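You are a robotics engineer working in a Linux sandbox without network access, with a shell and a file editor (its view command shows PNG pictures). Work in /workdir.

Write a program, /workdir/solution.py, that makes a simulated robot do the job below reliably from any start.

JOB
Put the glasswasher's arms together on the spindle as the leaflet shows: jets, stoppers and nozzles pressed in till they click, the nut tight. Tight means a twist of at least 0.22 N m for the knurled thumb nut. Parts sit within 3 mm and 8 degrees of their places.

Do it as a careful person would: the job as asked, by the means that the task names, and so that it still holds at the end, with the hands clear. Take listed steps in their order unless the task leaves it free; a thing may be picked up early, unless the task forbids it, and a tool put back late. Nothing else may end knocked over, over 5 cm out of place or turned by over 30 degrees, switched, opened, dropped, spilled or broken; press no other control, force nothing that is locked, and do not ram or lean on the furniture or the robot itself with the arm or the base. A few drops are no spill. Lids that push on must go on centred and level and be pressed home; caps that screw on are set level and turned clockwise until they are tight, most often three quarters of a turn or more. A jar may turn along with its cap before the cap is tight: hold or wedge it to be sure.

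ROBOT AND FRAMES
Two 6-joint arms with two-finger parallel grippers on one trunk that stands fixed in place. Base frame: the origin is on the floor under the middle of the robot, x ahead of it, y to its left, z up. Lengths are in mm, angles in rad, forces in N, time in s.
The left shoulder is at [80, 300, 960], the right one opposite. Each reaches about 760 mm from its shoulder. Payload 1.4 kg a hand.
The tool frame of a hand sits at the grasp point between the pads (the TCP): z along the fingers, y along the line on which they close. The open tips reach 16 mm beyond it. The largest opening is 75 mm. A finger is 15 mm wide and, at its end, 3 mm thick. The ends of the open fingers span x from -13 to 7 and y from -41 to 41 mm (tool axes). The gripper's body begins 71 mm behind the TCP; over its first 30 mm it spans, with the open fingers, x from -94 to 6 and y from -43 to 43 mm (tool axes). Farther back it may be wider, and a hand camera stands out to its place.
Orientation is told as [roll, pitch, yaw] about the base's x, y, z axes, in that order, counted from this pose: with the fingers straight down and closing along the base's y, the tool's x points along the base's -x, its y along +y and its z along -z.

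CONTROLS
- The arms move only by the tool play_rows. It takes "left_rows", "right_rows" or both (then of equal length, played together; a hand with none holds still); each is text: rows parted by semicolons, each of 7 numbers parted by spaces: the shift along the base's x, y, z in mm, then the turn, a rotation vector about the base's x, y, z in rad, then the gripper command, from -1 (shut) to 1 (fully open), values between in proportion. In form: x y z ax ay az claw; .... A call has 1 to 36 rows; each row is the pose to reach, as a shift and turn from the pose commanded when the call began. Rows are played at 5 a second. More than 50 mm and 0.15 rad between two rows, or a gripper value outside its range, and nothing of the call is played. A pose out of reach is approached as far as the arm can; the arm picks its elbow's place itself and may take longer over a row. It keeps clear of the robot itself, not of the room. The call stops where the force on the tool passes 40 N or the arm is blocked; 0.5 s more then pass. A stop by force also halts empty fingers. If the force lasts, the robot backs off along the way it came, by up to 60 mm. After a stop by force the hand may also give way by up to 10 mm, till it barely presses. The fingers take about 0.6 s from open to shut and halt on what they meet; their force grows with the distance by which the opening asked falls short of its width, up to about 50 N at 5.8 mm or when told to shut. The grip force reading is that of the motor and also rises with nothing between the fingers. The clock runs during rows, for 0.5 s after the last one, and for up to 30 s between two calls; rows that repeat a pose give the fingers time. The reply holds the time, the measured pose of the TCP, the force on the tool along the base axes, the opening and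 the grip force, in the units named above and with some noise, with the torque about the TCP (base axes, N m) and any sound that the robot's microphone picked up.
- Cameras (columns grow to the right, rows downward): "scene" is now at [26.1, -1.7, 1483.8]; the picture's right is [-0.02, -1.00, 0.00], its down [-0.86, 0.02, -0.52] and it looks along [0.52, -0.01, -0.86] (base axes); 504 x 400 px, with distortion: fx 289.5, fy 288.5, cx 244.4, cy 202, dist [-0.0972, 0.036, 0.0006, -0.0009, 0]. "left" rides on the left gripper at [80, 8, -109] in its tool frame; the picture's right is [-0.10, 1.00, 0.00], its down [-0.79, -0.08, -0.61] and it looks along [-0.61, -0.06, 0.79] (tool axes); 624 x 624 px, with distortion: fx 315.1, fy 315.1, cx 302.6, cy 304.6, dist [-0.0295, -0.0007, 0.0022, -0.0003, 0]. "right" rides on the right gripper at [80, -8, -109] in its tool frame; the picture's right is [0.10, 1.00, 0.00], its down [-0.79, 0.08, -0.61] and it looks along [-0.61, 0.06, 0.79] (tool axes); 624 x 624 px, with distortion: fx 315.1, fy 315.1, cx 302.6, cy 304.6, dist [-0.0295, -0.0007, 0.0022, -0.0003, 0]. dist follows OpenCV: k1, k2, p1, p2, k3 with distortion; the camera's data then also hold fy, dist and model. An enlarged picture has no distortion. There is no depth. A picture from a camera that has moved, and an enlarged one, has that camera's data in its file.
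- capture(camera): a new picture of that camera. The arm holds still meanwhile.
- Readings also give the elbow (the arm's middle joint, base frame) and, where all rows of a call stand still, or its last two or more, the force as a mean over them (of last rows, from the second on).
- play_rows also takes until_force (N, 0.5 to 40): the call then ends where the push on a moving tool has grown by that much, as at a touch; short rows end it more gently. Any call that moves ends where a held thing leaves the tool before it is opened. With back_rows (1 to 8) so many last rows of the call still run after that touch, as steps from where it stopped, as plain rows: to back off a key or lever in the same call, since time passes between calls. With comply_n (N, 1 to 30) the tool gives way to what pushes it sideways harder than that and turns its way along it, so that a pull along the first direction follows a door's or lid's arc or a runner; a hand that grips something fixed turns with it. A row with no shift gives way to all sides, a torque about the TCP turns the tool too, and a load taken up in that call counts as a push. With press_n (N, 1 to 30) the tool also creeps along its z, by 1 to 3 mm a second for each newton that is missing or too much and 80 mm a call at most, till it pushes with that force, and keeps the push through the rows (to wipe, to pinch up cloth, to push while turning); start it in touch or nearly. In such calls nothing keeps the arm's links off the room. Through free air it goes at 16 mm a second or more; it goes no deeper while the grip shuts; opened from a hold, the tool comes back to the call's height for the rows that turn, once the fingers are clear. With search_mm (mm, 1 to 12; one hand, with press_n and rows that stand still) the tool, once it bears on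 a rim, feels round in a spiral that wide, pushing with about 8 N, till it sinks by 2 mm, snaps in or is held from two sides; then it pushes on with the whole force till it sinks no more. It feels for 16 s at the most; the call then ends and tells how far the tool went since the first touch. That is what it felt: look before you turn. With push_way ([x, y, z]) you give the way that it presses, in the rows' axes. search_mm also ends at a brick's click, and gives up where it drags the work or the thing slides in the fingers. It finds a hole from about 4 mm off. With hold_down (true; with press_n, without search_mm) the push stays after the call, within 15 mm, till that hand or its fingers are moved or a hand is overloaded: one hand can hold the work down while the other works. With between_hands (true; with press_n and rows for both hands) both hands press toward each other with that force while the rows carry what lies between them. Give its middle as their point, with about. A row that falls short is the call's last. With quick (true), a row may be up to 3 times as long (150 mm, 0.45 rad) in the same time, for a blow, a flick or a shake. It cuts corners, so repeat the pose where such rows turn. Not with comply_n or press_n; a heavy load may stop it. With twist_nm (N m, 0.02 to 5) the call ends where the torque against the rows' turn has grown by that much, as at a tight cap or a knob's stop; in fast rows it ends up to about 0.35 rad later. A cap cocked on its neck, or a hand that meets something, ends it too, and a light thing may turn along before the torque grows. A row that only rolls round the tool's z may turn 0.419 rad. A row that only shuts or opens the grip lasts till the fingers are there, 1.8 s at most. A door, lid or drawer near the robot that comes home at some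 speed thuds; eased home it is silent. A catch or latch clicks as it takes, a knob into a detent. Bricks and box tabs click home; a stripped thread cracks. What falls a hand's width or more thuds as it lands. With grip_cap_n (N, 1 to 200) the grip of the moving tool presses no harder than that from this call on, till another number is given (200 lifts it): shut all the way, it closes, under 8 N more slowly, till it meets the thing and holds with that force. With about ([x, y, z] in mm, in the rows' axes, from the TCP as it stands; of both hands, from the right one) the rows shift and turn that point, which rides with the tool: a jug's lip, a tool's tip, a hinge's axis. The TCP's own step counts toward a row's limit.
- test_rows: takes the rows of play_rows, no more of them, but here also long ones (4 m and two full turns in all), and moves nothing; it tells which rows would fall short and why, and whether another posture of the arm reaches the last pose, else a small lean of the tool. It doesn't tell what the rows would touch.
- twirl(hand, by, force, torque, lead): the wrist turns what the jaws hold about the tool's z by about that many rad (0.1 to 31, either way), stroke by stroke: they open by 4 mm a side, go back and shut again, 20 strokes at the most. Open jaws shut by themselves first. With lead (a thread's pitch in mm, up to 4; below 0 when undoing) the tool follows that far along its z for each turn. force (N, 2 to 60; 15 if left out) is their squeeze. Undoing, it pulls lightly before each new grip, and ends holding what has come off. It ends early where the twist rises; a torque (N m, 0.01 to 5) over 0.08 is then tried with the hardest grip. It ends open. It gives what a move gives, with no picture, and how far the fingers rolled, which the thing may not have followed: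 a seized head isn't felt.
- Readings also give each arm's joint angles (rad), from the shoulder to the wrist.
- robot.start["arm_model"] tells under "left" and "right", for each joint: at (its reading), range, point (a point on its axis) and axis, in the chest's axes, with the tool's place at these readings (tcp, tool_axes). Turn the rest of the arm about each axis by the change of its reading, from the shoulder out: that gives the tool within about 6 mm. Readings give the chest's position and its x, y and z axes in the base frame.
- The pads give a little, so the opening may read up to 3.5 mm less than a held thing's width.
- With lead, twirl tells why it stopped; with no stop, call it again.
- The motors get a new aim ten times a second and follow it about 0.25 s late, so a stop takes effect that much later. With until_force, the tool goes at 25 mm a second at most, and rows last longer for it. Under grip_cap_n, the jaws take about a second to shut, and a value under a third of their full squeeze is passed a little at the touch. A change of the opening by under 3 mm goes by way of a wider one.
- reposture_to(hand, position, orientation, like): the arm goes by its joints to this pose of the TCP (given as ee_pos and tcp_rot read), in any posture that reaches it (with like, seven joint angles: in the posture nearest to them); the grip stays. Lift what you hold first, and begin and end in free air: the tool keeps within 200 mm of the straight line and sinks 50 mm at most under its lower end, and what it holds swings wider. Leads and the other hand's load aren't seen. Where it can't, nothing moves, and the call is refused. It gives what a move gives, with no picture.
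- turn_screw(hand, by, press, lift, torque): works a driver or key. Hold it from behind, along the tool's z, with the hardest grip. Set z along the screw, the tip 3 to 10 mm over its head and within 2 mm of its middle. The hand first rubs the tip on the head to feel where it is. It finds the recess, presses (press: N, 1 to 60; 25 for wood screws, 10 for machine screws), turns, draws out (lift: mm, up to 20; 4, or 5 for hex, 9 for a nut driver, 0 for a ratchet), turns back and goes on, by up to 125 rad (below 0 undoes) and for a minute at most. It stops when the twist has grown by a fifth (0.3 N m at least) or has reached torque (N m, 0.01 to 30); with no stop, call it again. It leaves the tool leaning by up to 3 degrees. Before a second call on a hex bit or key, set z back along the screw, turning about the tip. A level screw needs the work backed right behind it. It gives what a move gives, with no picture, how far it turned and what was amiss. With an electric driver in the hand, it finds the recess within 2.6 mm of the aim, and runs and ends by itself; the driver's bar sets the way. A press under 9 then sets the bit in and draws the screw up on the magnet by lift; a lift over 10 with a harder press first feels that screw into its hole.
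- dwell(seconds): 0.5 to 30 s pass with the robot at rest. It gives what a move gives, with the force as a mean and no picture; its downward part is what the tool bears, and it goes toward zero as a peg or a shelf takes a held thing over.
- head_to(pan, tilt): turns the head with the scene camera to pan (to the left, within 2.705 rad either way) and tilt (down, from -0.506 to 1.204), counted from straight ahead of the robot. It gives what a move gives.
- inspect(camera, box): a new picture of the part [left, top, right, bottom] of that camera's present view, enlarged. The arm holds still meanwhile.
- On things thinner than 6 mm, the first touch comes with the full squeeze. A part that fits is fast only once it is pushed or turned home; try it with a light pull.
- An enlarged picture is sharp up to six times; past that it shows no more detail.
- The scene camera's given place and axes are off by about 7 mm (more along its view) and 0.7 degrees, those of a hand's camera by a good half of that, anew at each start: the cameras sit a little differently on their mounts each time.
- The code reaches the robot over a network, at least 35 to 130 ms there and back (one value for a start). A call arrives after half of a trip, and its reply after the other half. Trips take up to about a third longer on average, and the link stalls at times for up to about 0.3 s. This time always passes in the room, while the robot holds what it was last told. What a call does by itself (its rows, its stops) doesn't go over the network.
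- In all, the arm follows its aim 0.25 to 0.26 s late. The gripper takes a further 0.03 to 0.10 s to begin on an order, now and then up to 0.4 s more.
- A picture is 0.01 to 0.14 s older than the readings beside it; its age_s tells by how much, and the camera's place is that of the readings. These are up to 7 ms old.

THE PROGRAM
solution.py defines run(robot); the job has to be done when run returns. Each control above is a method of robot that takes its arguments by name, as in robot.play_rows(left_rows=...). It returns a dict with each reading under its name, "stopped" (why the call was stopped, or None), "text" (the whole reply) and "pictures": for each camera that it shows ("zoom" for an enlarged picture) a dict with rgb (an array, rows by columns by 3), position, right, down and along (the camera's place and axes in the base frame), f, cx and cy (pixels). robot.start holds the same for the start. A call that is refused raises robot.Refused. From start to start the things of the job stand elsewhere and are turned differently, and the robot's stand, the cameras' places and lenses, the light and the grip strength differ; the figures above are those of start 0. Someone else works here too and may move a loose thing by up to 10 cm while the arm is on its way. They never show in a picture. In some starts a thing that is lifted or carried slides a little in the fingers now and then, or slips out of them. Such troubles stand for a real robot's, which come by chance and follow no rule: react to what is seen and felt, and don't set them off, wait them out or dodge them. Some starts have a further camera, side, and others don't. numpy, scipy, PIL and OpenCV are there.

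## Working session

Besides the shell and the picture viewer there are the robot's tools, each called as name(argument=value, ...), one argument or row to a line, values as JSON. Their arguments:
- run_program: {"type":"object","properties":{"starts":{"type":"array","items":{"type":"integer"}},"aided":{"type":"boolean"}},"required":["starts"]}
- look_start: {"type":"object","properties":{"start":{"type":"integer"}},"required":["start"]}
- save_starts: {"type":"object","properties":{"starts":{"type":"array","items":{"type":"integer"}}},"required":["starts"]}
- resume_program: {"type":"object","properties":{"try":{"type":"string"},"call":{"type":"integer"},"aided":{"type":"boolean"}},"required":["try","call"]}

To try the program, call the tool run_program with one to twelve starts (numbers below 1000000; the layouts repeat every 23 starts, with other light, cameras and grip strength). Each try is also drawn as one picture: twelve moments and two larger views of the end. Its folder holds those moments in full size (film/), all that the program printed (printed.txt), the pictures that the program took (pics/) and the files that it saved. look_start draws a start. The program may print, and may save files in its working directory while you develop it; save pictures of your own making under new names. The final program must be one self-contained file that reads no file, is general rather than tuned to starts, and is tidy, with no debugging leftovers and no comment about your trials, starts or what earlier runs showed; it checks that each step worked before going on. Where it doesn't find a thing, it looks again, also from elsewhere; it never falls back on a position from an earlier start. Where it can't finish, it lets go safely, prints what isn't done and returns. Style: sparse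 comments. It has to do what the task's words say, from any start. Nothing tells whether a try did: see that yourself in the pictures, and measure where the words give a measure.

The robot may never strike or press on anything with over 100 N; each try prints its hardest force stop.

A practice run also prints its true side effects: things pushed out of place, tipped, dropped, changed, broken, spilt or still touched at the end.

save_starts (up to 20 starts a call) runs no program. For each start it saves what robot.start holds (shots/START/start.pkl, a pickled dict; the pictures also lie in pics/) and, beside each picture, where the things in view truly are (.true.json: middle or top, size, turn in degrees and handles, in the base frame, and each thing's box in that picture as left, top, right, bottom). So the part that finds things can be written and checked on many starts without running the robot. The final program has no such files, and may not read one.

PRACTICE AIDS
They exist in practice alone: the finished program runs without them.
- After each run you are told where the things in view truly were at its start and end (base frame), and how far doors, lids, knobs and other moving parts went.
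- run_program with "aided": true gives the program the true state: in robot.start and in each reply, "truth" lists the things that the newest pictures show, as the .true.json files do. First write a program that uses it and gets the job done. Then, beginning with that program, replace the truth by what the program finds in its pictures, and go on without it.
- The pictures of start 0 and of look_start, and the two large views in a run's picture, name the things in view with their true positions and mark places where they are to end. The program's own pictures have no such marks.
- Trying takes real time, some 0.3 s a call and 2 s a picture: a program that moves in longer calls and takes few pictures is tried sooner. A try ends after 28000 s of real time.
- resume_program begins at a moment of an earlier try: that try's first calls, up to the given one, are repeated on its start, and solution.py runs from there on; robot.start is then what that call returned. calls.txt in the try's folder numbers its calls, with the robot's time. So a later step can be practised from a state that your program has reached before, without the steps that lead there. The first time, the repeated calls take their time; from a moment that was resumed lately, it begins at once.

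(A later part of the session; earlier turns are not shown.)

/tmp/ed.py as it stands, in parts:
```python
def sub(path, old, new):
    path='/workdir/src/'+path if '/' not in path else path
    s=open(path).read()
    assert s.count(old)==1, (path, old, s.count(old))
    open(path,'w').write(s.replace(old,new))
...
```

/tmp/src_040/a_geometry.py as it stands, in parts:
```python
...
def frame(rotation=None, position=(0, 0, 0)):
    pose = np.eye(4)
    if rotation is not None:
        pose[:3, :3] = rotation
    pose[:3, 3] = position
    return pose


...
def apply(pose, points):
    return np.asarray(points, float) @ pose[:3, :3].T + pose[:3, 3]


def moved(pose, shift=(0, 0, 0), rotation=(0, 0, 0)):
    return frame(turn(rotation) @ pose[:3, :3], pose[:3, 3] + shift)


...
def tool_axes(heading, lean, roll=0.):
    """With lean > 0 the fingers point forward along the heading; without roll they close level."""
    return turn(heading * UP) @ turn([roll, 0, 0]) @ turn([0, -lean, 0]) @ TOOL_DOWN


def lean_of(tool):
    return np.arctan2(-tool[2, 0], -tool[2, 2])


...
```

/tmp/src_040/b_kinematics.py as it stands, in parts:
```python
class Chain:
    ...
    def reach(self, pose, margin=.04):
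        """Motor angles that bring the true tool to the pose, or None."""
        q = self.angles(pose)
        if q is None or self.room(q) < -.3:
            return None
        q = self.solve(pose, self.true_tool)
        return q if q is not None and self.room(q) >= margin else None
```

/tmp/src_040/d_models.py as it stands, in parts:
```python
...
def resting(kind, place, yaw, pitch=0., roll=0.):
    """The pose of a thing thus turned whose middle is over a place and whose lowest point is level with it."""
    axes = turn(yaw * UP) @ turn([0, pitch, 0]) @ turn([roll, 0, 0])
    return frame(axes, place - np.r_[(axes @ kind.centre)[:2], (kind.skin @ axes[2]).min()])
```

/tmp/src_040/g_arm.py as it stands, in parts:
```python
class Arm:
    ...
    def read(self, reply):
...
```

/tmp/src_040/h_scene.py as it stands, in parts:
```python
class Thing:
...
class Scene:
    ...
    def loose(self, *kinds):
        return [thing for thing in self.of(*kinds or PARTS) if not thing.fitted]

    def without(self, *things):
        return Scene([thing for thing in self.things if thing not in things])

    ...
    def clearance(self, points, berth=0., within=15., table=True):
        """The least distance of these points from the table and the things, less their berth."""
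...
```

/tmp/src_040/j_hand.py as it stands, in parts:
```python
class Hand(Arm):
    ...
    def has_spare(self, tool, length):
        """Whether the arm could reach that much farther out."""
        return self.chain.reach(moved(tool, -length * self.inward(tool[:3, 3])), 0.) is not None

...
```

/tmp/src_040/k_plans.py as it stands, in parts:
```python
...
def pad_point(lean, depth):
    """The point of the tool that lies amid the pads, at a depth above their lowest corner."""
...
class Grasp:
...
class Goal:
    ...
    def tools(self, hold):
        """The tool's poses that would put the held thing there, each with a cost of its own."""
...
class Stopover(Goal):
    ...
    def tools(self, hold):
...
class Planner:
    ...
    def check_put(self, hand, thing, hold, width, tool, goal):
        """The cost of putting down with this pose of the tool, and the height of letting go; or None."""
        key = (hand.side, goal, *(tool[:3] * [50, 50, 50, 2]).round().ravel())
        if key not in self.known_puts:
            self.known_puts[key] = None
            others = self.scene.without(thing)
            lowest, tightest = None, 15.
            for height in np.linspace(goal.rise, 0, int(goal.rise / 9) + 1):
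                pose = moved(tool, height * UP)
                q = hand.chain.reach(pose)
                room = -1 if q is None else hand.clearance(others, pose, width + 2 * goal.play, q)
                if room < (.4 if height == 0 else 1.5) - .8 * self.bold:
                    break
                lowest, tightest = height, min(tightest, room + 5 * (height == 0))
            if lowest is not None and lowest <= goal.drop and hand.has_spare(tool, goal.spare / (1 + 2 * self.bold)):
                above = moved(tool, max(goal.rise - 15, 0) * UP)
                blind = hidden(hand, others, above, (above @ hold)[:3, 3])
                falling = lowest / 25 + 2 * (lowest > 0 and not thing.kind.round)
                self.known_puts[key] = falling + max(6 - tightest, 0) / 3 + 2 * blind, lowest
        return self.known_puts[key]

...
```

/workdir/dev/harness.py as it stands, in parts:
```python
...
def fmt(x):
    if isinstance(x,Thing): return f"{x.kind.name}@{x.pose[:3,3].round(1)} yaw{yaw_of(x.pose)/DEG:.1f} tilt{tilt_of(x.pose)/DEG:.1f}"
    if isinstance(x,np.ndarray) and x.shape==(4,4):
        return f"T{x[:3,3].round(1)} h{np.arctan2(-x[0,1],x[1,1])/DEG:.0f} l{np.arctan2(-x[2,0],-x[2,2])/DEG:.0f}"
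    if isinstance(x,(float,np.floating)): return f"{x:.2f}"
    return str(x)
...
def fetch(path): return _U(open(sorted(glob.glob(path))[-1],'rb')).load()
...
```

```bash
cd /workdir; cat dev/harness.py dev/lib.py dev/mock.py dev/ed.py dev/msum.sh; ls dev; cat dev/sum.sh dev/seg.sh
```

```text
# dev harness: logging, call counting, checkpoints
import hashlib,io,traceback
class Abort(BaseException): pass
LIMIT=[1e18]; TROUBLES=[99]
LAGS=[]; LOG=[None]; SPY=[None]; COUNT=[0]
def fmt(x):
    if isinstance(x,Thing): return f"{x.kind.name}@{x.pose[:3,3].round(1)} yaw{yaw_of(x.pose)/DEG:.1f} tilt{tilt_of(x.pose)/DEG:.1f}"
    if isinstance(x,np.ndarray) and x.shape==(4,4):
        return f"T{x[:3,3].round(1)} h{np.arctan2(-x[0,1],x[1,1])/DEG:.0f} l{np.arctan2(-x[2,0],-x[2,2])/DEG:.0f}"
    if isinstance(x,(float,np.floating)): return f"{x:.2f}"
    return str(x)
def note(*a):
    line=f"[{SPY[0].n if SPY[0] else 0} t{getattr(SPY[0],'t',0):.0f} c{time.process_time():.0f}] "+" ".join(map(fmt,a))
    if LOG[0]: print(line,file=LOG[0],flush=True)
    else: print(line)
    if a and isinstance(a[0],str) and a[0]=='!! trouble':
        TROUBLES[0]-=1
        if TROUBLES[0]==-1: raise Abort('troubles')
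class Spy:
    def __init__(s,robot,n=0): s.t=0; s.r=robot; s.n=n; s.start=robot.start; s.Refused=robot.Refused; s.last=None
    def __getattr__(s,name):
        f=getattr(s.r,name)
        def g(**k):
            try: out=f(**k)
            except s.Refused as e:
                note('REFUSED',name,e); raise
            s.n+=1
            s.t=out.get('t',getattr(s,'t',0))
            if time.time()>LIMIT[0]: LIMIT[0]=1e18; raise Abort('wall time')
            if 'truth' in out: s.truth=out['truth']
            if name not in('capture','inspect'):
                odd={k:v for k,v in out.items() if not k.startswith(('left_','right_','chest','head')) and k not in('t','text','pictures','truth') and v and 'joints allow' not in k and k!='stops so far'}
                if odd: note('  reply',name,odd)
                s.last=out
            return out
        return g
def _names(): return {id(v):k for k,v in globals().items() if isinstance(v,(type,Kind)) and (isinstance(v,Kind) or v.__module__ in('builtins',globals().get('__name__')) and k[0].isupper())}
class _P(pickle.Pickler):
    def persistent_id(s,o):
        if isinstance(o,Spy): return ('robot',)
        if id(o) in s.names: return ('name',s.names[id(o)])
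        if isinstance(o,np.ndarray) and o.dtype==np.uint8 and o.size>1e5:
            f=os.path.abspath('arr/'+hashlib.md5(o.tobytes()).hexdigest()+'.png'); os.makedirs('arr',exist_ok=True)
            if not os.path.exists(f): cv2.imwrite(f,o,[cv2.IMWRITE_PNG_COMPRESSION,1])
            return ('arr',f)
class _U(pickle.Unpickler):
    def persistent_load(s,p):
        return SPY[0] if p[0]=='robot' else globals()[p[1]] if p[0]=='name' else cv2.imread(p[1])
def keep(tag,obj):
    if not LOG[0]: return
    os.makedirs('keep',exist_ok=True); p=_P(open(f'keep/{SPY[0].n:04d}_{tag}.pkl','wb')); p.names=_names(); p.dump(obj)
def fetch(path): return _U(open(sorted(glob.glob(path))[-1],'rb')).load()
def show(tag,picture,*things,text=''):
    if not LOG[0]: return
    im=gam(picture.rgb,.7).copy(); os.makedirs('dbg',exist_ok=True)
    with open('dbg/meta.pkl','ab') as f: pickle.dump((SPY[0].n,tag,{k:v for k,v in picture.__dict__.items() if k not in('rgb','blocked')},[(next((k.name for k in FIXTURES+PARTS if k.solids is s),None),p) for s,p in things]),f)
    for k,(solids,pose) in enumerate(things): draw(im,picture,solids,pose,[(gripper(picture.opening)[:-2],picture.tool)],[(0,255,0),(255,0,255),(0,255,255)][k%3],spacing=7)
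    im=flip(im); cv2.putText(im,f'{SPY[0].n} {tag} {text}',(4,18),0,.6,(255,255,0),2)
    os.makedirs('dbg',exist_ok=True); COUNT[0]+=1; cv2.imwrite(f'dbg/{SPY[0].n:04d}_{COUNT[0]%100:02d}_{tag}.jpg',im[...,::-1])
def begin(robot,checkpoint=None):
    LOG[0]=open('log.txt','w'); n=int(os.path.basename(sorted(glob.glob(checkpoint))[-1])[:4]) if checkpoint else 0
    SPY[0]=Spy(robot,n)
    return fetch(checkpoint) if checkpoint else SPY[0]
NAMES={'blue jet':'blue wash jet','yellow jet':'yellow wash jet','nozzle':'red rinse nozzle','stopper':'end stopper','bush':'bearing bush','sleeve':'spacer sleeve','nut':'knurled thumb nut','wash arm':'plastic wash arm','rinse arm':'steel rinse arm'}
def truth(job,hand,seat,shift=None):
    T=[t for t in getattr(SPY[0],'truth',None) or [] if t['name']==NAMES[seat.kind.name]]
    if not T: return
    mine=apply(hand.pose@hand.hold,seat.kind.centre) if hand.held else apply(seat.pose,seat.kind.centre)
    t=min(T,key=lambda t:norm(mine-t['centre'])); st=[t['centre'] for t in SPY[0].truth if 'stand' in t['name'] or 'spindle' in t['name']]
    note('  truth',seat.kind.name,hand.side,t['centre'],t['tilt'],t['yaw'],'believed',None if shift is None else mine-apply(seat.pose,seat.kind.centre)-shift,'seat',seat.pose[:3,3],'tool',hand.pose,'stand',st[:1])
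def upgrade(w):
    for h in w.hands:
        d=h.__dict__
        if 'q' in d: d['motors']=d.pop('q'); d['play']=d.pop('way'); d['heard']=''
        d.setdefault('bend',0.); d.setdefault('weight',0.); d.setdefault('spot',np.zeros(3))
    return w

def dev_run(robot,checkpoint=None,minutes=60,troubles=8,before=None):
    LIMIT[0]=time.time()+60*minutes; TROUBLES[0]=troubles; t0=time.time()
    job=begin(robot,checkpoint)
    if not checkpoint: job=Job(job)
    try:
        if before: job=before(job)
        try: job.assemble()
        except (Hopeless,Trouble) as e: note('STOP',repr(e))
        keep('end',job); job.stand_back()
    except Abort as e: note('STOP abort',e)
    except Exception: note('STOP crash',traceback.format_exc())
    import resource
    pickle.dump(LAGS,open('lags.pkl','wb'))
    left=[seat.kind.name for step in job.steps for seat in step if not seat.done] if isinstance(job,Job) else '?'
    note('END left',len(left),left[:1],'wall',(time.time()-t0)/60,'MB',resource.getrusage(0).ru_maxrss//1024)
import glob,pickle,sys,os,time
sys.path.insert(0,'/workdir/dev')
for _f in sorted(glob.glob('/workdir/src/*.py')): exec(compile(open(_f).read(),_f,'exec'))
from mont import mont
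np.set_printoptions(precision=2,suppress=True,linewidth=200)
def load_old(path):
    L=pickle.load(open(path+'/log.pkl','rb')); am=L[0]['read']['arm_model']
    chains={h:Chain(am[h],vec(0,0,960)) for h in SIDES}; P=[]; qp={h:np.array(am[h]['at'])[JOINTS] for h in SIDES}; pl={h:np.zeros(6) for h in SIDES}
    for l in L:
        h=l['hand']; q=np.array(l['read'][h+'_joint angles'])[JOINTS]
        pl[h]=np.clip(pl[h]+(q-qp[h])/.004,-1,1); qp[h]=q
        p=Picture(l['pic'],h,q,pl[h],l['read'][h+'_opening']); p.tag=l['tag']; chains[h].place(p); P.append(p)
    truth=list({(t['name'],tuple(t['centre'])):t for l in L for t in l['read'].get('truth',[])}.values())
    return chains,P,truth
def revive(ds):
    out=[]
    for d in ds:
        p=Picture.__new__(Picture); p.__dict__.update(d); out.append(p)
    return out
def loadP(path): return revive(pickle.load(open(path,'rb')))
def flip(im): return np.ascontiguousarray(im[::-1,::-1])
def draw(im,p,solids,pose,hidden=(),col=(0,255,0),k=1,spacing=3):
    pts,_,_=outline(p,solids,pose,hidden,spacing)
    for u in p.project(apply(pose,pts)): cv2.circle(im,tuple(((u+.5)*k*16-8).round().astype(int)),10,col,-1,cv2.LINE_AA,4)
    return im
def gam(im,g=.6): return (255*(im/255.)**g).astype(np.uint8)
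def load_run(path):
    S=pickle.load(open(path+'/S.pkl','rb')); am=S['start']['arm_model']
    chains={h:Chain(am[h],np.array(S['start']['chest position'])) for h in SIDES}
    P=loadP(path+'/P.pkl')
    truth=list({(t['name'],tuple(np.round(t['centre']))):t for t in S['truth']}.values())
    return chains,P,truth
exec(compile(open('/workdir/dev/harness.py').read(),'/workdir/dev/harness.py','exec'))
def from_json(job,path,opening):
    import json
    d=json.load(open(path+'.json')); d['rgb']=cv2.imread(path+'.png')[...,::-1].copy()
    return d
def metas(run):
    import json
    J=[(f[:-5],json.load(open(f))) for f in sorted(glob.glob(run+'/pics/*zoom.json'))]; out=[]; f=open(run+'/dbg/meta.pkl','rb')
    while True:
        try: n,tag,d,th=pickle.load(f)
        except EOFError: return out
        p=revive([d])[0]; p.path=min(J,key=lambda j:norm(p.read[:3,3]-j[1]['position'])+abs(p.f-j[1]['f'])+99*norm(p.read[:3,2]-j[1]['along']))[0]+'.png'; out.append((n,tag,p,th))
def load(p): p.rgb=cv2.imread(p.path)[...,::-1].copy(); return p
# offline: the whole job on a kinematic mock with true vision and random slips
exec(open('/workdir/dev/lib.py').read())
import json
KIND={v:next(k for k in PARTS if k.name==n) for n,v in NAMES.items()}
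class Refused(Exception): pass
class Mock:
    Refused=Refused
    def __init__(s,start,rng,slip):
        s.start=start; s.rng=rng; s.slip=slip; s.t=0; s.n=0
    def attach(s,job,true):
        s.job=job; s.true=true; s.H={h.side:dict(h=h,aim=h.motors.copy(),q=h.motors.copy(),open=75.,held=None,hold=None) for h in job.hands}; s.turns=0; s.snapped=set()
    def reply(s,heard=None,stopped=None):
        r={'stopped':stopped,'heard':heard,'t':s.t}; s.n+=1
        for side,d in s.H.items():
            p=d['h'].chain.forward(d['q'])
            r.update({side+'_tcp_rot':Rotation.from_matrix(p[:3,:3]@TOOL_DOWN).as_euler('xyz'),side+'_ee_pos':p[:3,3],side+'_joint angles':np.insert(d['q'],2,0),side+'_opening':d['open'],side+'_ft_force':[0,0,0],side+'_finger_force':0,side+'_torque':[0,0,max(.08,(s.turns-6.2)*11)]})
        return r
    def dwell(s,seconds): s.t+=seconds; return s.reply()
    def reposture_to(s,hand,position,orientation,like):
        s.H[hand]['aim']=s.H[hand]['q'].copy(); s.t+=1; return s.reply()
    def seat_at(s,t,within):
        for seat in s.job.seats:
            if seat.kind is t.kind and norm((seat.pose[:3,3]-t.pose[:3,3])[:2])<within and tilt_of(t.pose)<.2 and not any(o is not t and o.kind is t.kind and norm(o.pose[:3,3]-seat.pose[:3,3])<3 for o in s.true.things):
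                if t.pose[2,3]<(seat.pose[2,3]+t.kind.stem if t.kind.stem else TABLE+SPINDLE_TOP): return seat
    def land(s,t,scatter):
        others=s.true.without(t)
        if seat:=s.seat_at(t,5):
            t.pose=moved(seat.pose,(9.5 if t.kind is NUT else 2 if t.kind.stem and t not in s.snapped else 0)*UP); return
        for k in range(500):
            c=t.middle+s.rng.normal(size=3)*(scatter+k*.15); c[2]=TABLE; k_=t.kind
            if not k_.round:
                roll=np.arctan2(t.pose[2,1],t.pose[2,2]); roll=np.sign(roll)*np.ceil(abs(roll)/(np.pi/2)-.2)*np.pi/2
                if abs(abs(roll)-np.pi/2)<.1 and abs(np.arctan2(t.pose[2,1],t.pose[2,2]))>1.7: roll=0
                args=(yaw_of(t.pose)+s.rng.normal()*(scatter+k*.15)/100,0,roll)
            elif scatter: args=[(0,0,0),(0,0,np.pi),(s.rng.uniform(0,6.3),np.pi/2,0)][s.rng.choice(3,p=[.15,.05,.8] if k_.stem or k_ is SLEEVE else [.8,.2,0] if k_ is NUT else [1,0,0])]
            else: args=(0,0,0) if t.pose[2,2]>.7 else (0,0,np.pi) if t.pose[2,2]<-.7 else (np.arctan2(t.pose[1,2],t.pose[0,2]),np.pi/2,0)
            if k_ in(SLEEVE,BUSH) and args[2]: args=(0,0,0)
            c[2]=others.ground(c[None])[0] if k_.round else TABLE
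            pose=resting(k_,c,*args)
            if others.clearance(apply(pose,k_.skin),table=False)>-.3: t.pose=pose; return
    def play_rows(s,**k):
        side='left' if 'left_rows' in k else 'right'; d=s.H[side]; h=d['h']; rows=np.array([r.split() for r in k[side+'_rows'].split(';')],float)
        assert len(rows)<=36; steps=np.diff(np.vstack([np.zeros(7),rows]),axis=0); assert norm(steps[:,:3]).max()<=50 and norm(steps[:,3:6]).max()<=.155,steps
        o=h.chain.forward(d['aim']); heard=None; s.t+=.7+.2*len(rows)
        for row in (rows if np.linalg.norm(h.bend-d.get('bend',0))<.004 else rows[-1:]):
            q=h.chain.solve(moved(o,row[:3],row[3:6]))
            if q is None: note('   mock: out of reach'); continue
            d['aim']=q; before=h.chain.true_tool(d['q']); q=q-h.bend; d['q']=np.clip(d['q'],q-Arm.BAND,q+Arm.BAND); tool=h.chain.true_tool(d['q']); t=d['held']
            if t:
                if t.kind is NUT and s.seat_at(t,4): s.turns-=gap(tool,before)[5]/2/np.pi; t.pose=moved(s.seat_at(t,4).pose,max(9.5-1.5*s.turns,0)*UP) if t.pose[2,3]<TABLE+124 else tool@d['hold']; continue
                t.pose=tool@d['hold']
                if t.kind.stem and (seat:=s.seat_at(t,3)) and t.pose[2,3]<seat.pose[2,3]+1.5 and t not in s.snapped and d['lucky']: s.snapped.add(t); heard='snap'
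                d['fuse']-=1
                if d['fuse']==0:
                    d['held']=None; d['open']=0.; s.land(t,3+(t.pose[2,3]-TABLE)/3); note('   mock: slip',t); d['aim']=d['q'].copy()
                    return s.reply('thud','the held thing left the tool')
            elif d['open']<1:
                tip=apply(tool,[3,0,16])
                for t in s.true.things:
                    if t.kind.stem and s.seat_at(t,3) and t not in s.snapped and norm(tip-t.middle-10*UP)<5: s.snapped.add(t); heard='snap'; s.land(t,0)
                    elif t.kind in PARTS and t.kind.round and not s.seat_at(t,3) and t.distance(tip[None])[0]<3: t.pose=moved(t.pose,(tool-before)[:3,3]*[1,1,0]); d['pushed']=t
        d['bend']=h.bend
        if t:=d.pop('pushed',None): s.land(t,1)
        want=(rows[-1,6]+1)*37.5; tool=h.chain.true_tool(d['q'])
        if d['held'] and want>d['open']: t=d['held']; d['held']=None; t.kind is NUT and s.turns>.5 or s.land(t,0)
        if not d['held'] and want<1<d['open']:
            near=[t for t in s.true.things if t.kind in PARTS and t.distance(apply(tool,[[0,0,12],[4,0,14],[-4,0,10]])).min()<.5]
            if near:
                t=min(near,key=lambda t:t.kind.radius); d.update(held=t,hold=inverse(tool)@t.pose,open=h.width-1,lucky=s.rng.random()<.7,fuse=s.rng.integers(12,45) if s.rng.random()<s.slip and not s.seat_at(t,4) else -1)
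        if not d['held']: d['open']=want
        return s.reply(heard)
class MockJob(Job):
    def twin(s,thing,within):
        T=[t for t in s.robot.true.of(thing.kind) if norm(t.middle-thing.middle)<within]
        return min(T,key=lambda t:norm(t.middle-thing.middle)) if T else None
    def measure(s,hand,thing,point):
        if t:=s.twin(thing,8):
            if norm(t.middle-thing.middle)>.5 or abs(t.pose[:3,2]@thing.pose[:3,2])<.99: thing.pose=t.pose if thing.kind.round or t.pose[:3,0]@thing.pose[:3,0]>0 else t.pose@level((0,0,0),np.pi)
        return bool(t)
    def measure_hold(s,hand,picture=None): return False
    def aim(s,*a): return np.zeros(3),False
    def protrusion(s,hand,seat): t=s.twin(seat.thing,5); return t and t.pose[2,3]-seat.pose[2,3]
    def photograph(s,viewpoints):
        for hand,pose in viewpoints[:2]:
            try: s.take_turn(hand); hand.travel(s.scene,pose); hand.set_opening(75)
            except Trouble as e: note('   mock: no viewpoint',e)
    def review(s,pictures):
        s.scene.things=[t for t in s.scene.things if t.fitted or t.kind not in PARTS]
        s.scene.things+=[Thing(t.kind,t.pose) for t in s.robot.true.of(*PARTS) if not any(o.kind is t.kind and norm(o.middle-t.middle)<10 for o in s.scene.things)]
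def layout(n):
    T={}
    for f in glob.glob(f'shots/{n}/pics/*.true.json'):
        d=json.load(open(f))
        for t in (d if isinstance(d,list) else d['things']): T[t['name'],tuple(t['centre'])]=t
    return list(T.values())
def mock(path,seed,slip):
    old=fetch(path); rng=np.random.default_rng(seed); start=pickle.load(open('shots/0/start.pkl','rb')); r=Mock(start,rng,slip); SPY[0]=r
    job=MockJob(r); job.robot=r; job.scene=old.scene; job.spots=old.spots
    for h,o in zip(job.hands,old.hands):
        h.chain,h.lens=o.chain,o.lens; h.motors=h.aim=h.chain.reach(h.home)
    stand=job.stand; stand.pose=level(np.r_[apply(stand.pose,40*UP)[:2],TABLE],yaw_of(stand.pose)); job.steps=leaflet_steps(stand.pose)
    r.attach(job,Scene([Thing(t.kind,t.pose) for t in job.scene.things])); t0=time.time(); TROUBLES[0]=25
    LOG[0]=open(f'/tmp/mock_{seed}.log','w')
    try: job.assemble(); job.stand_back(); end='ok'
    except (Hopeless,Trouble,Abort) as e: end=repr(e)
    except Exception: end=traceback.format_exc()
    print(path,seed,end,f'robot {r.t:.0f}s calls {r.n} cpu {time.time()-t0:.0f}s left',sum(not s.done for s in job.seats),'snapped',len(r.snapped),'turns %.1f'%r.turns,flush=True)
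keep=show=lambda *a,**k:None
if __name__=='__main__':
    for a in sys.argv[2:]:
        d,seed=a.split(':'); mock(sorted(glob.glob(f'runs/{d}/keep/*step.pkl'))[0],int(seed),float(sys.argv[1]))
def sub(path, old, new):
    path='/workdir/src/'+path if '/' not in path else path
    s=open(path).read()
    assert s.count(old)==1, (path, old, s.count(old))
    open(path,'w').write(s.replace(old,new))
def cut(path, start, end, new):
    path='/workdir/src/'+path if '/' not in path else path
    s=open(path).read()
    assert s.count(start)==1, (path,start,s.count(start))
    a=s.index(start); b=s.index(end,a+1) if end else len(s)
    open(path,'w').write(s[:a]+new+s[b:])
#!/bin/bash
for i in "$@"; do grep -ahE "== fit|!! t|relay|mock|shove|strokes|press on" /tmp/mock_$i.log | cut -c1-90 | sed -E 's/^\[[0-9]+ t[0-9]+ c([0-9]+)\]/\1/; s/yaw.*//; s/ \[[ 0-9.-]*\] / /; s/(Missing).*/\1/; s/== fit //; s/press on.*/P/' | tr '\n' ';' | tr -s ' '; echo; done
__pycache__
ard.py
base.py
c0.pkl
dbg.py
ed.py
fit.py
harness.py
kin.py
lib.py
measure.py
mock.py
mont.py
msum.sh
multi.py
pick.py
seg.sh
sfm.py
sum.sh
t_aim.py
t_cal.py
t_cal2.py
t_drop.py
t_enter.py
t_find.py
t_fit.py
t_lags.py
t_nook.py
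t_plan.py
t_plugs.py
t_rev.py
t_swing.py
#!/bin/bash
# compact account of a run's logs
for f in /workdir/runs/$1_start${2:-*}/log.txt; do echo "## $f" | sed 's,/workdir/runs/,,'; grep -aE "${3:-== fit|!! |relay|review|STOP|END|Error}" $f | cut -c1-${W:-150}; done
#!/bin/bash
# seg.sh RUN_START lo hi [egrep pattern]
awk -F'[][ ]' -v a=$2 -v b=$3 '$2>=a && $2<=b' /workdir/runs/$1/log.txt | sed -E "s/ t[0-9]* c[0-9]*\]/]/; s/reply (play_rows|reposture_to|dwell) //; s/ +/ /g; s/\[ /[/g; s/ \]/]/g; s/~+\^+//" | grep -aE "${4:-.}" | cut -c1-${W:-130}
```

```bash
cd /workdir; grep -aE "== fit|!! |relay|STOP|END|found stand|drag" runs/040_start3/log.txt | cut -c1-170 | tail -50; cat dev/t_nook.py; cat dev/t_plan.py
```

```text
[56 t102 c56] found stand@[589.6   4.2 739.6] yaw0.3 tilt0.1 0.69
[56 t102 c75] == fit bush [589.54   4.17 759.5 ] 2.99
[78 t182 c86] relay blue jet@[581.7 -80.1 744.8] yaw0.0 tilt0.0 T[ 435. -120.  740.] h-0 l-180 0.79
[99 t230 c94] == fit wash arm [589.54   4.17 771.5 ] 4.03
[128 t313 c121] == fit blue jet [589.76 -45.83 790.9 ] 0.76
[159 t373 c126] == fit blue jet [589.31  54.17 790.9 ] 0.76
[199 t456 c137] == fit blue jet [589.9  -78.83 790.9 ] 0.77
[241 t542 c147] == fit blue jet [589.17  87.17 790.9 ] 1.96
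[283 t628 c160] == fit yellow jet [ 590.05 -111.83  790.9 ] 0.76
[307 t679 c167] == fit yellow jet [589.02 120.17 790.9 ] 0.76
[332 t731 c174] == fit stopper [ 590.2  -144.83  790.5 ] 0.41
[358 t782 c180] == fit stopper [588.87 153.17 790.5 ] 8.98
[390 t857 c192] == fit sleeve [589.54   4.17 793.5 ] 1.22
[415 t909 c199] == fit rinse arm [589.54   4.17 823.5 ] 2.09
[442 t969 c209] == fit bush [589.54   4.17 841.5 ] 1.41
[462 t1012 c217] == fit nut [589.54   4.17 853.5 ] 1.22
[789 t1725 c283] == fit nozzle [529.04   3.9  840.5 ] 0.76
[819 t1782 c286] == fit nozzle [650.04   4.44 840.5 ] 2.79
[844 t1831 c292] == fit nozzle [473.54   3.65 840.5 ] 1.72
[871 t1886 c321] relay nozzle@[480.1 -38.4 740. ] yaw0.0 tilt0.0 None None
[871 t1886 c387] relay nozzle@[480.1 -38.4 740. ] yaw0.0 tilt0.0 None None
[871 t1886 c408] drag right nozzle@[480.1 -38.4 740. ] yaw0.0 tilt0.0 T[475.1 -43.4 776.2] h45 l45 [-30.31 -17.5    0.  ]
[879 t1935 c409]   dragged [-41.44 -24.24 -10.87] [ 2.21  1.43 -1.73]
[881 t1939 c409] !! trouble Missing(<<run_path>.Thing object at 0x7fe250aea5f0>) ~~~~~~~~~^^^^^^^
[881 t1939 c409] !! recover Missing nozzle@[479.8 -38.5 739.8] yaw-0.0 tilt0.1
[903 t1979 c458] relay nozzle@[458.4 -52.9 747. ] yaw-171.5 tilt90.6 T[385.5 -75.  747. ] h180 l90 5.46
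[909 t2022 c460] !! trouble Trouble('it lies otherwise') ~~~~~~~~~^^^^^^^
[909 t2022 c460] !! recover Trouble it lies otherwise
[911 t2028 c549] relay nozzle@[479.6 -43.5 747.2] yaw5.3 tilt90.5 T[383.  -68.3 747. ] h-140 l90 5.33
[932 t2100 c614] relay nozzle@[380.8 -72.5 747.3] yaw-139.0 tilt89.2 T[383.  -68.3 747. ] h-140 l90 3.39
[945 t2160 c619] !! trouble Trouble('no way to put it down') ~~~~~~~~~~^^^^^^^^^^^^
[945 t2160 c619] !! recover Trouble no way to put it down
[955 t2179 c709] relay nozzle@[383.  -71.  748.4] yaw45.2 tilt91.0 T[383.  -68.3 747. ] h-140 l90 3.76
[973 t2240 c790] relay nozzle@[382.8 -68.2 747.1] yaw30.8 tilt90.4 T[383.  -68.3 747. ] h-140 l90 4.71
[994 t2310 c902] relay nozzle@[383.5 -66.1 746.8] yaw-149.4 tilt89.8 T[385.5 -75.  747. ] h180 l90 5.41
[1014 t2379 c987] relay nozzle@[387.3 -76.2 747.3] yaw6.9 tilt91.4 T[385.5 -75.  747. ] h180 l90 3.77
[1031 t2441 c1060] relay nozzle@[387.8 -71.4 747.6] yaw46.5 tilt90.0 T[383.  -68.3 747. ] h-140 l90 3.61
[1048 t2498 c1130] relay nozzle@[383.1 -68.7 747.2] yaw52.2 tilt90.4 T[383.  -68.3 747. ] h-140 l90 4.78
[1068 t2566 c1212] relay nozzle@[384.2 -67.  746.9] yaw53.2 tilt90.2 T[383.  -68.3 747. ] h-140 l90 5.39
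[1090 t2640 c1302] relay nozzle@[384.1 -68.3 746.8] yaw-127.3 tilt89.4 T[383.  -68.3 747. ] h-140 l90 5.41
[1110 t2710 c1379] relay nozzle@[384.2 -68.5 747.1] yaw35.3 tilt90.4 T[383.  -68.3 747. ] h-140 l90 5.53
[1130 t2776 c1455] relay nozzle@[381.9 -68.  747.3] yaw45.3 tilt91.5 T[383.  -68.3 747. ] h-140 l90 5.78
[1131 t2808 c1455] STOP abort wall time
[1131 t2808 c1455] END left 1 ['nozzle'] wall 105.12 MB 229
exec(open('/workdir/dev/lib.py').read())
job=fetch('runs/035_start2/keep/0112_step.pkl')
th=min(job.scene.of(BLUE),key=lambda t:norm(t.middle[:2]-[474,-50])); sc=job.scene.without(th); print(fmt(th),fmt(job.stand),apply(inverse(job.stand.pose),th.pose[:3,3]))
pts,ways,_=gripper_skin(); res=[]; t=time.time()
for h,l,r in product(HEADINGS,vec(-30,-15,0,15,30,45)*DEG,vec(0,-20,20,-40,40)*DEG):
    axes=turn(h*UP)@turn([r,0,0])@turn([0,-l,0])@TOOL_DOWN; tool=frame(axes,th.pose[:3,3]+6*UP-axes@pad_point(l,3))
    hs=[x for x in job.hands if posture_cost(x,tool) is not None and x.chain.reach(tool) is not None]
    if not hs: continue
    for k in range(4):
        way=turn((h+k*np.pi/2)*UP)[:,0]
        back=next((b for b in range(10,40,2) if th.distance(apply(moved(tool,-b*way),pts)).min()>2.5),None)
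        if back is None: continue
        room=min(hs[0].clearance(sc,moved(tool,(d-back)*way+u*UP),0.) for d,u in((0,0),(11,0),(22,0),(0,20),(22,20)))
        res.append((room,h/DEG,l/DEG,r/DEG,k,back,hs[0].side))
print(len(res),time.time()-t)
for r in sorted(res,reverse=True)[:12]: print(*map(fmt,r))
print('no roll')
for r in sorted([r for r in res if r[3]==0],reverse=True)[:8]: print(*map(fmt,r))
# offline: plan the whole job on a surveyed scene with ideal moves
exec(open('/workdir/dev/lib.py').read())
def sim(path):
    job=fetch(path); t0=time.time(); out=[]; job.shunned=[]
    state={}; stand=job.stand; stand.pose = level(np.r_[apply(stand.pose, 40 * UP)[:2], TABLE], yaw_of(stand.pose)); job.steps=leaflet_steps(stand.pose)
    def pick(g):
        h=g.hand; job.active=h; g.thing.pose=g.pose; h.take(g.thing,g.hold,g.pinch,g.width); state['g']=g; return h
    def tag(h,goal):
        g=state['g']; c,tool,drop=job.planner().put(h,h.held,h.hold,h.width,goal)
        l=np.arctan2(-g.tool[2,0],-g.tool[2,2])/DEG
        return f"{h.held.kind.name.split()[0]}:{h.side[0]}{l:.0f}"+(f"d{drop:.0f}" if drop else "")+(f"({g.cost+c:.1f})" if g.cost+c>3 else ""),tool@h.hold
    def set_down(h,goal):
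        s,pose=tag(h,goal); out.append('RELAY-'+s+('' if goal.poses[0][2,2]>.7 else 'lying')); t=h.held; h.held=None; t.pose=goal.poses[0] if t.kind.round else pose
    def fit(h,seat,*a):
        s,pose=tag(h,seat.goal); out.append(s); t=h.held; h.held=None; seat.receive(t,seat.pose); seat.done=True
        if seat.kind is NUT:
            hh,l,a,b=job.plan_strokes(seat); out.append(f"[{hh.side[0]}{l/DEG:.0f} span{(a-b)/DEG:.0f}]")
    def tow(g,ch): out.append('TOW'); g.thing.pose=ch[-1]@g.thing.pose
    def search(*a,**k): raise Hopeless('search')
    job.pick=pick; job.set_down=set_down; job.press_home=job.start_nut=job.thread_on=fit; job.enter=lambda *a:(None,); job.tow=tow; job.search=search
    slow=0
    try:
        for n,step in enumerate(job.steps):
            for k in range(20):
                if all(s.done for s in step): break
                t=time.time(); job.advance(n); slow=max(slow,time.time()-t)
            else: raise Hopeless('loop')
    except (Hopeless,Trouble) as e: out.append('FAIL '+repr(e)+' '.join(map(fmt,e.args)))
    print(path.split('/')[-3],f"stand{job.stand.pose[:2,3].round()} {time.time()-t0:.0f}s max{slow:.0f}s",' '.join(out),flush=True)
note=lambda *a:None
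for d in sys.argv[1:]: sim(d+'/keep/*step.pkl' if not d.endswith('pkl') else d)
```

```bash
cd /workdir; cp -r src /tmp/src_040b; cat > /tmp/e1.py <<'EOF'
exec(open('/workdir/dev/ed.py').read())
# A, B
sub('k_plans.py', '''            lowest, tightest = None, 15.
            for height in np.linspace(goal.rise, 0, int(goal.rise / 9) + 1):
                pose = moved(tool, height * UP)
                q = hand.chain.reach(pose)
                room = -1 if q is None else hand.clearance(others, pose, width + 2 * goal.play, q)
                if room < (.4 if height == 0 else 1.5) - .8 * self.bold:
                    break
                lowest, tightest = height, min(tightest, room + 5 * (height == 0))
''', '''            lowest, tightest, elbow = None, 15., np.pi
            for height in np.linspace(goal.rise, 0, int(goal.rise / 9) + 1):
                pose = moved(tool, height * UP)
                q = hand.chain.reach(pose)
                room = -1 if q is None else hand.clearance(others, pose, width + 2 * goal.play, q)
                if height == 0 and room > -.5:
                    room = min(room, hand.clearance(others, pose, width))
                if room < (.4 if height == 0 else 1.5) - .8 * self.bold:
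                    break
                lowest, tightest, elbow = height, min(tightest, room + 5 * (height == 0)), min(elbow, q[2])
''')
sub('k_plans.py', '''                self.known_puts[key] = falling + max(6 - tightest, 0) / 3 + 2 * blind, lowest
''','''                self.known_puts[key] = falling + max(6 - tightest, 0) / 3 + 2 * blind + 5 * max(.9 - elbow, 0), lowest
''')
EOF
python3 /tmp/e1.py
cat > /tmp/t3.py <<'EOF'
exec(open('/workdir/dev/lib.py').read())
job=fetch('runs/040_start3/keep/0871_step.pkl')
seat=[s for s in job.seats if not s.done][0]; print(fmt(seat.pose))
th=job.scene.loose(NOZZLE)[0]; others=job.scene.without(th)
lie=Thing(NOZZLE,resting(NOZZLE,vec(400,-75,740),0,np.pi/2))
for hand in job.hands:
  for lean in (-33,-30,-28,-25):
    for shift in (0,2,3.5):
      for off in (0,-2.5,-5):
        l=lean*DEG; depth=min(NOZZLE.radius-1.8,6); low,high=NOZZLE.waist
        pinch=pad_point(l,depth)+off*vec(-np.cos(l),0,np.sin(l))
        best=None
        for h0 in (0,np.pi):
            axes=tool_axes(h0,l); tool=frame(axes,apply(lie.pose,[0,0,(low+high)/2+shift])-axes@pinch)
            g=Grasp(hand,lie,lie.pose,tool,pinch,14,0)
            for c,t in seat.goal.tools(g.hold):
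                if not 40<lean_of(t)/DEG<70: continue
                q=hand.chain.reach(t); qt=hand.chain.reach(moved(t,30*UP))
                if q is None: continue
                sp=max([s for s in (0,3,6,10,15,20) if hand.has_spare(t,s)])
                r=(sp,round(q[2],2),None if qt is None else round(qt[2],2),round(hand.clearance(others,t,14),1),round(hand.clearance(others,t,21,q),1),fmt(t),g.hold[:3,3].round(1))
                if best is None or r[:2]>best[:2]: best=r
        print(hand.side,lean,shift,off,pinch.round(1),best)
EOF
python3 /tmp/t3.py
```

```text
T[705.5   4.7 840.5] h0 l-180
right -33 0 0 [-6.6  0.  10.1] (3, np.float64(0.58), None, np.float64(-1.4), np.float64(0.9), 'T[695.1  -1.3 851.9] h30 l57', array([ 3. ,  0. , 16.3]))
right -33 0 -2.5 [-4.5  0.  11.4] (3, np.float64(0.57), None, np.float64(0.0), np.float64(1.9), 'T[695.1  -1.3 854.4] h30 l57', array([ 5.1,  0. , 17.7]))
right -33 0 -5 [-2.4  0.  12.8] (3, np.float64(0.56), None, np.float64(0.0), np.float64(3.5), 'T[695.1  -1.3 856.9] h30 l57', array([ 7.2,  0. , 19. ]))
right -33 2 0 [-6.6  0.  10.1] (3, np.float64(0.57), None, np.float64(0.0), np.float64(1.6), 'T[695.1  -1.3 853.9] h30 l57', array([ 4.7,  0. , 17.4]))
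right -33 2 -2.5 [-4.5  0.  11.4] (3, np.float64(0.57), None, np.float64(0.0), np.float64(3.5), 'T[695.1  -1.3 856.4] h30 l57', array([ 6.8,  0. , 18.7]))
right -33 2 -5 [-2.4  0.  12.8] (3, np.float64(0.56), None, np.float64(0.1), np.float64(3.6), 'T[695.1  -1.3 858.9] h30 l57', array([ 8.9,  0. , 20.1]))
right -33 3.5 0 [-6.6  0.  10.1] (3, np.float64(0.57), None, np.float64(0.0), np.float64(2.6), 'T[695.1  -1.3 855.4] h30 l57', array([ 5.9,  0. , 18.2]))
right -33 3.5 -2.5 [-4.5  0.  11.4] (3, np.float64(0.56), None, np.float64(0.1), np.float64(3.6), 'T[695.1  -1.3 857.9] h30 l57', array([ 8. ,  0. , 19.6]))
right -33 3.5 -5 [-2.4  0.  12.8] (3, np.float64(0.55), None, np.float64(0.3), np.float64(3.7), 'T[695.1  -1.3 860.4] h30 l57', array([10.1,  0. , 20.9]))
right -30 0 0 [-5.6  0.  10.8] (10, np.float64(0.75), np.float64(0.69), np.float64(-0.3), np.float64(0.5), 'T[695.   -1.4 852.4] h30 l60', array([ 4.3,  0. , 16.5]))
right -30 0 -2.5 [-3.5  0.  12. ] (10, np.float64(0.75), np.float64(0.68), np.float64(0.0), np.float64(2.0), 'T[695.   -1.4 854.9] h30 l60', array([ 6.4,  0. , 17.7]))
right -30 0 -5 [-1.3  0.  13.3] (10, np.float64(0.74), np.float64(0.67), np.float64(0.0), np.float64(3.3), 'T[695.   -1.4 857.4] h30 l60', array([ 8.6,  0. , 19. ]))
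right -30 2 0 [-5.6  0.  10.8] (10, np.float64(0.75), np.float64(0.68), np.float64(0.0), np.float64(1.9), 'T[695.   -1.4 854.4] h30 l60', array([ 6. ,  0. , 17.5]))
right -30 2 -2.5 [-3.5  0.  12. ] (10, np.float64(0.74), np.float64(0.67), np.float64(0.0), np.float64(3.0), 'T[695.   -1.4 856.9] h30 l60', array([ 8.2,  0. , 18.7]))
right -30 2 -5 [-1.3  0.  13.3] (10, np.float64(0.74), np.float64(0.67), np.float64(0.1), np.float64(3.6), 'T[695.   -1.4 859.4] h30 l60', array([10.3,  0. , 20. ]))
right -30 3.5 0 [-5.6  0.  10.8] (10, np.float64(0.75), np.float64(0.68), np.float64(0.0), np.float64(2.4), 'T[695.   -1.4 855.9] h30 l60', array([ 7.3,  0. , 18.2]))
right -30 3.5 -2.5 [-3.5  0.  12. ] (10, np.float64(0.74), np.float64(0.67), np.float64(0.0), np.float64(3.5), 'T[695.   -1.4 858.4] h30 l60', array([ 9.5,  0. , 19.5]))
right -30 3.5 -5 [-1.3  0.  13.3] (10, np.float64(0.74), np.float64(0.66), np.float64(1.2), np.float64(3.8), 'T[695.   -1.4 860.9] h30 l60', array([11.6,  0. , 20.7]))
right -28 0 0 [-5.   0.  11.2] (20, np.float64(0.84), np.float64(0.79), np.float64(-0.4), np.float64(-0.4), 'T[695.   -1.4 852.7] h30 l62', array([ 5.1,  0. , 16.5]))
right -28 0 -2.5 [-2.8  0.  12.3] (15, np.float64(0.83), np.float64(0.78), np.float64(0.0), np.float64(1.5), 'T[695.   -1.4 855.2] h30 l62', array([ 7.3,  0. , 17.7]))
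right -28 0 -5 [-0.6  0.  13.5] (15, np.float64(0.83), np.float64(0.77), np.float64(0.0), np.float64(2.7), 'T[695.   -1.4 857.7] h30 l62', array([ 9.5,  0. , 18.9]))
right -28 2 0 [-5.   0.  11.2] (15, np.float64(0.83), np.float64(0.78), np.float64(0.0), np.float64(1.4), 'T[695.   -1.4 854.7] h30 l62', array([ 6.8,  0. , 17.5]))
right -28 2 -2.5 [-2.8  0.  12.3] (15, np.float64(0.83), np.float64(0.78), np.float64(0.0), np.float64(2.4), 'T[695.   -1.4 857.2] h30 l62', array([ 9. ,  0. , 18.6]))
right -28 2 -5 [-0.6  0.  13.5] (15, np.float64(0.83), np.float64(0.77), np.float64(0.4), np.float64(3.6), 'T[695.   -1.4 859.7] h30 l62', array([11.2,  0. , 19.8]))
right -28 3.5 0 [-5.   0.  11.2] (15, np.float64(0.83), np.float64(0.78), np.float64(0.0), np.float64(1.8), 'T[695.   -1.4 856.2] h30 l62', array([ 8.2,  0. , 18.2]))
right -28 3.5 -2.5 [-2.8  0.  12.3] (15, np.float64(0.83), np.float64(0.77), np.float64(0.1), np.float64(3.4), 'T[695.   -1.4 858.7] h30 l62', array([10.4,  0. , 19.3]))
right -28 3.5 -5 [-0.6  0.  13.5] (15, np.float64(0.82), np.float64(0.77), np.float64(1.9), np.float64(4.0), 'T[695.   -1.4 861.2] h30 l62', array([12.6,  0. , 20.5]))
right -25 0 0 [-4.   0.  11.6] (20, np.float64(0.94), np.float64(0.9), np.float64(-1.7), np.float64(-1.7), 'T[694.9  -1.4 853.2] h30 l65', array([ 6.3,  0. , 16.5]))
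right -25 0 -2.5 [-1.8  0.  12.7] (20, np.float64(0.94), np.float64(0.9), np.float64(0.0), np.float64(0.8), 'T[694.9  -1.4 855.7] h30 l65', array([ 8.6,  0. , 17.5]))
right -25 0 -5 [ 0.5  0.  13.8] (20, np.float64(0.93), np.float64(0.89), np.float64(0.0), np.float64(1.8), 'T[694.9  -1.4 858.2] h30 l65', array([10.8,  0. , 18.6]))
right -25 2 0 [-4.   0.  11.6] (20, np.float64(0.94), np.float64(0.9), np.float64(0.0), np.float64(0.3), 'T[694.9  -1.4 855.2] h30 l65', array([ 8.1,  0. , 17.3]))
right -25 2 -2.5 [-1.8  0.  12.7] (20, np.float64(0.93), np.float64(0.89), np.float64(0.0), np.float64(1.6), 'T[694.9  -1.4 857.7] h30 l65', array([10.4,  0. , 18.4]))
right -25 2 -5 [ 0.5  0.  13.8] (20, np.float64(0.93), np.float64(0.89), np.float64(1.5), np.float64(3.2), 'T[694.9  -1.4 860.2] h30 l65', array([12.6,  0. , 19.4]))
right -25 3.5 0 [-4.   0.  11.6] (20, np.float64(0.93), np.float64(0.9), np.float64(0.0), np.float64(1.2), 'T[694.9  -1.4 856.7] h30 l65', array([ 9.5,  0. , 17.9]))
right -25 3.5 -2.5 [-1.8  0.  12.7] (20, np.float64(0.93), np.float64(0.89), np.float64(0.5), np.float64(2.5), 'T[694.9  -1.4 859.2] h30 l65', array([11.7,  0. , 19. ]))
right -25 3.5 -5 [ 0.5  0.  13.8] (20, np.float64(0.93), np.float64(0.89), np.float64(2.9), np.float64(4.5), 'T[694.9  -1.4 861.7] h30 l65', array([14. ,  0. , 20.1]))
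left -33 0 0 [-6.6  0.  10.1] (3, np.float64(0.6), np.float64(0.49), np.float64(-1.4), np.float64(0.8), 'T[695.1  10.7 851.9] h-30 l57', array([ 3. ,  0. , 16.3]))
left -33 0 -2.5 [-4.5  0.  11.4] (3, np.float64(0.59), None, np.float64(0.0), np.float64(1.8), 'T[695.1  10.7 854.4] h-30 l57', array([ 5.1,  0. , 17.7]))
left -33 0 -5 [-2.4  0.  12.8] (3, np.float64(0.59), None, np.float64(0.0), np.float64(3.5), 'T[695.1  10.7 856.9] h-30 l57', array([ 7.2,  0. , 19. ]))
left -33 2 0 [-6.6  0.  10.1] (3, np.float64(0.59), None, np.float64(0.0), np.float64(1.6), 'T[695.1  10.7 853.9] h-30 l57', array([ 4.7,  0. , 17.4]))
left -33 2 -2.5 [-4.5  0.  11.4] (3, np.float64(0.59), None, np.float64(0.0), np.float64(3.4), 'T[695.1  10.7 856.4] h-30 l57', array([ 6.8,  0. , 18.7]))
left -33 2 -5 [-2.4  0.  12.8] (3, np.float64(0.58), None, np.float64(0.1), np.float64(3.6), 'T[695.1  10.7 858.9] h-30 l57', array([ 8.9,  0. , 20.1]))
left -33 3.5 0 [-6.6  0.  10.1] (3, np.float64(0.59), None, np.float64(0.0), np.float64(2.6), 'T[695.1  10.7 855.4] h-30 l57', array([ 5.9,  0. , 18.2]))
left -33 3.5 -2.5 [-4.5  0.  11.4] (3, np.float64(0.58), None, np.float64(0.1), np.float64(3.6), 'T[695.1  10.7 857.9] h-30 l57', array([ 8. ,  0. , 19.6]))
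left -33 3.5 -5 [-2.4  0.  12.8] (3, np.float64(0.58), None, np.float64(0.3), np.float64(3.7), 'T[695.1  10.7 860.4] h-30 l57', array([10.1,  0. , 20.9]))
left -30 0 0 [-5.6  0.  10.8] (15, np.float64(0.77), np.float64(0.7), np.float64(-0.3), np.float64(0.5), 'T[695.   10.8 852.4] h-30 l60', array([ 4.3,  0. , 16.5]))
left -30 0 -2.5 [-3.5  0.  12. ] (10, np.float64(0.76), np.float64(0.7), np.float64(0.0), np.float64(1.9), 'T[695.   10.8 854.9] h-30 l60', array([ 6.4,  0. , 17.7]))
left -30 0 -5 [-1.3  0.  13.3] (10, np.float64(0.76), np.float64(0.69), np.float64(0.0), np.float64(3.2), 'T[695.   10.8 857.4] h-30 l60', array([ 8.6,  0. , 19. ]))
left -30 2 0 [-5.6  0.  10.8] (10, np.float64(0.76), np.float64(0.7), np.float64(0.0), np.float64(1.7), 'T[695.   10.8 854.4] h-30 l60', array([ 6. ,  0. , 17.5]))
left -30 2 -2.5 [-3.5  0.  12. ] (10, np.float64(0.76), np.float64(0.69), np.float64(0.0), np.float64(2.9), 'T[695.   10.8 856.9] h-30 l60', array([ 8.2,  0. , 18.7]))
left -30 2 -5 [-1.3  0.  13.3] (10, np.float64(0.75), np.float64(0.69), np.float64(0.1), np.float64(3.6), 'T[695.   10.8 859.4] h-30 l60', array([10.3,  0. , 20. ]))
left -30 3.5 0 [-5.6  0.  10.8] (10, np.float64(0.76), np.float64(0.7), np.float64(0.0), np.float64(2.3), 'T[695.   10.8 855.9] h-30 l60', array([ 7.3,  0. , 18.2]))
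left -30 3.5 -2.5 [-3.5  0.  12. ] (10, np.float64(0.76), np.float64(0.69), np.float64(0.0), np.float64(3.5), 'T[695.   10.8 858.4] h-30 l60', array([ 9.5,  0. , 19.5]))
left -30 3.5 -5 [-1.3  0.  13.3] (10, np.float64(0.75), np.float64(0.68), np.float64(1.2), np.float64(3.8), 'T[695.   10.8 860.9] h-30 l60', array([11.6,  0. , 20.7]))
left -28 0 0 [-5.   0.  11.2] (20, np.float64(0.85), np.float64(0.8), np.float64(-0.4), np.float64(-0.4), 'T[695.   10.8 852.7] h-30 l62', array([ 5.1,  0. , 16.5]))
left -28 0 -2.5 [-2.8  0.  12.3] (20, np.float64(0.84), np.float64(0.79), np.float64(0.0), np.float64(1.4), 'T[695.   10.8 855.2] h-30 l62', array([ 7.3,  0. , 17.7]))
left -28 0 -5 [-0.6  0.  13.5] (20, np.float64(0.84), np.float64(0.79), np.float64(0.0), np.float64(2.6), 'T[695.   10.8 857.7] h-30 l62', array([ 9.5,  0. , 18.9]))
left -28 2 0 [-5.   0.  11.2] (20, np.float64(0.84), np.float64(0.8), np.float64(0.0), np.float64(1.4), 'T[695.   10.8 854.7] h-30 l62', array([ 6.8,  0. , 17.5]))
left -28 2 -2.5 [-2.8  0.  12.3] (20, np.float64(0.84), np.float64(0.79), np.float64(0.0), np.float64(2.3), 'T[695.   10.8 857.2] h-30 l62', array([ 9. ,  0. , 18.6]))
left -28 2 -5 [-0.6  0.  13.5] (20, np.float64(0.84), np.float64(0.78), np.float64(0.4), np.float64(3.6), 'T[695.   10.8 859.7] h-30 l62', array([11.2,  0. , 19.8]))
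left -28 3.5 0 [-5.   0.  11.2] (20, np.float64(0.84), np.float64(0.79), np.float64(0.0), np.float64(1.7), 'T[695.   10.8 856.2] h-30 l62', array([ 8.2,  0. , 18.2]))
left -28 3.5 -2.5 [-2.8  0.  12.3] (20, np.float64(0.84), np.float64(0.79), np.float64(0.1), np.float64(3.3), 'T[695.   10.8 858.7] h-30 l62', array([10.4,  0. , 19.3]))
left -28 3.5 -5 [-0.6  0.  13.5] (20, np.float64(0.84), np.float64(0.78), np.float64(1.9), np.float64(4.0), 'T[695.   10.8 861.2] h-30 l62', array([12.6,  0. , 20.5]))
left -25 0 0 [-4.   0.  11.6] (20, np.float64(0.95), np.float64(0.91), np.float64(-1.7), np.float64(-1.7), 'T[694.9  10.8 853.2] h-30 l65', array([ 6.3,  0. , 16.5]))
left -25 0 -2.5 [-1.8  0.  12.7] (20, np.float64(0.94), np.float64(0.91), np.float64(0.0), np.float64(0.8), 'T[694.9  10.8 855.7] h-30 l65', array([ 8.6,  0. , 17.5]))
left -25 0 -5 [ 0.5  0.  13.8] (20, np.float64(0.94), np.float64(0.9), np.float64(0.0), np.float64(1.7), 'T[694.9  10.8 858.2] h-30 l65', array([10.8,  0. , 18.6]))
left -25 2 0 [-4.   0.  11.6] (20, np.float64(0.94), np.float64(0.91), np.float64(0.0), np.float64(0.3), 'T[694.9  10.8 855.2] h-30 l65', array([ 8.1,  0. , 17.3]))
left -25 2 -2.5 [-1.8  0.  12.7] (20, np.float64(0.94), np.float64(0.91), np.float64(0.0), np.float64(1.5), 'T[694.9  10.8 857.7] h-30 l65', array([10.4,  0. , 18.4]))
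left -25 2 -5 [ 0.5  0.  13.8] (20, np.float64(0.94), np.float64(0.9), np.float64(1.5), np.float64(3.2), 'T[694.9  10.8 860.2] h-30 l65', array([12.6,  0. , 19.4]))
left -25 3.5 0 [-4.   0.  11.6] (20, np.float64(0.94), np.float64(0.91), np.float64(0.0), np.float64(1.1), 'T[694.9  10.8 856.7] h-30 l65', array([ 9.5,  0. , 17.9]))
left -25 3.5 -2.5 [-1.8  0.  12.7] (20, np.float64(0.94), np.float64(0.9), np.float64(0.5), np.float64(2.4), 'T[694.9  10.8 859.2] h-30 l65', array([11.7,  0. , 19. ]))
left -25 3.5 -5 [ 0.5  0.  13.8] (20, np.float64(0.94), np.float64(0.9), np.float64(2.9), np.float64(4.5), 'T[694.9  10.8 861.7] h-30 l65', array([14. ,  0. , 20.1]))
```

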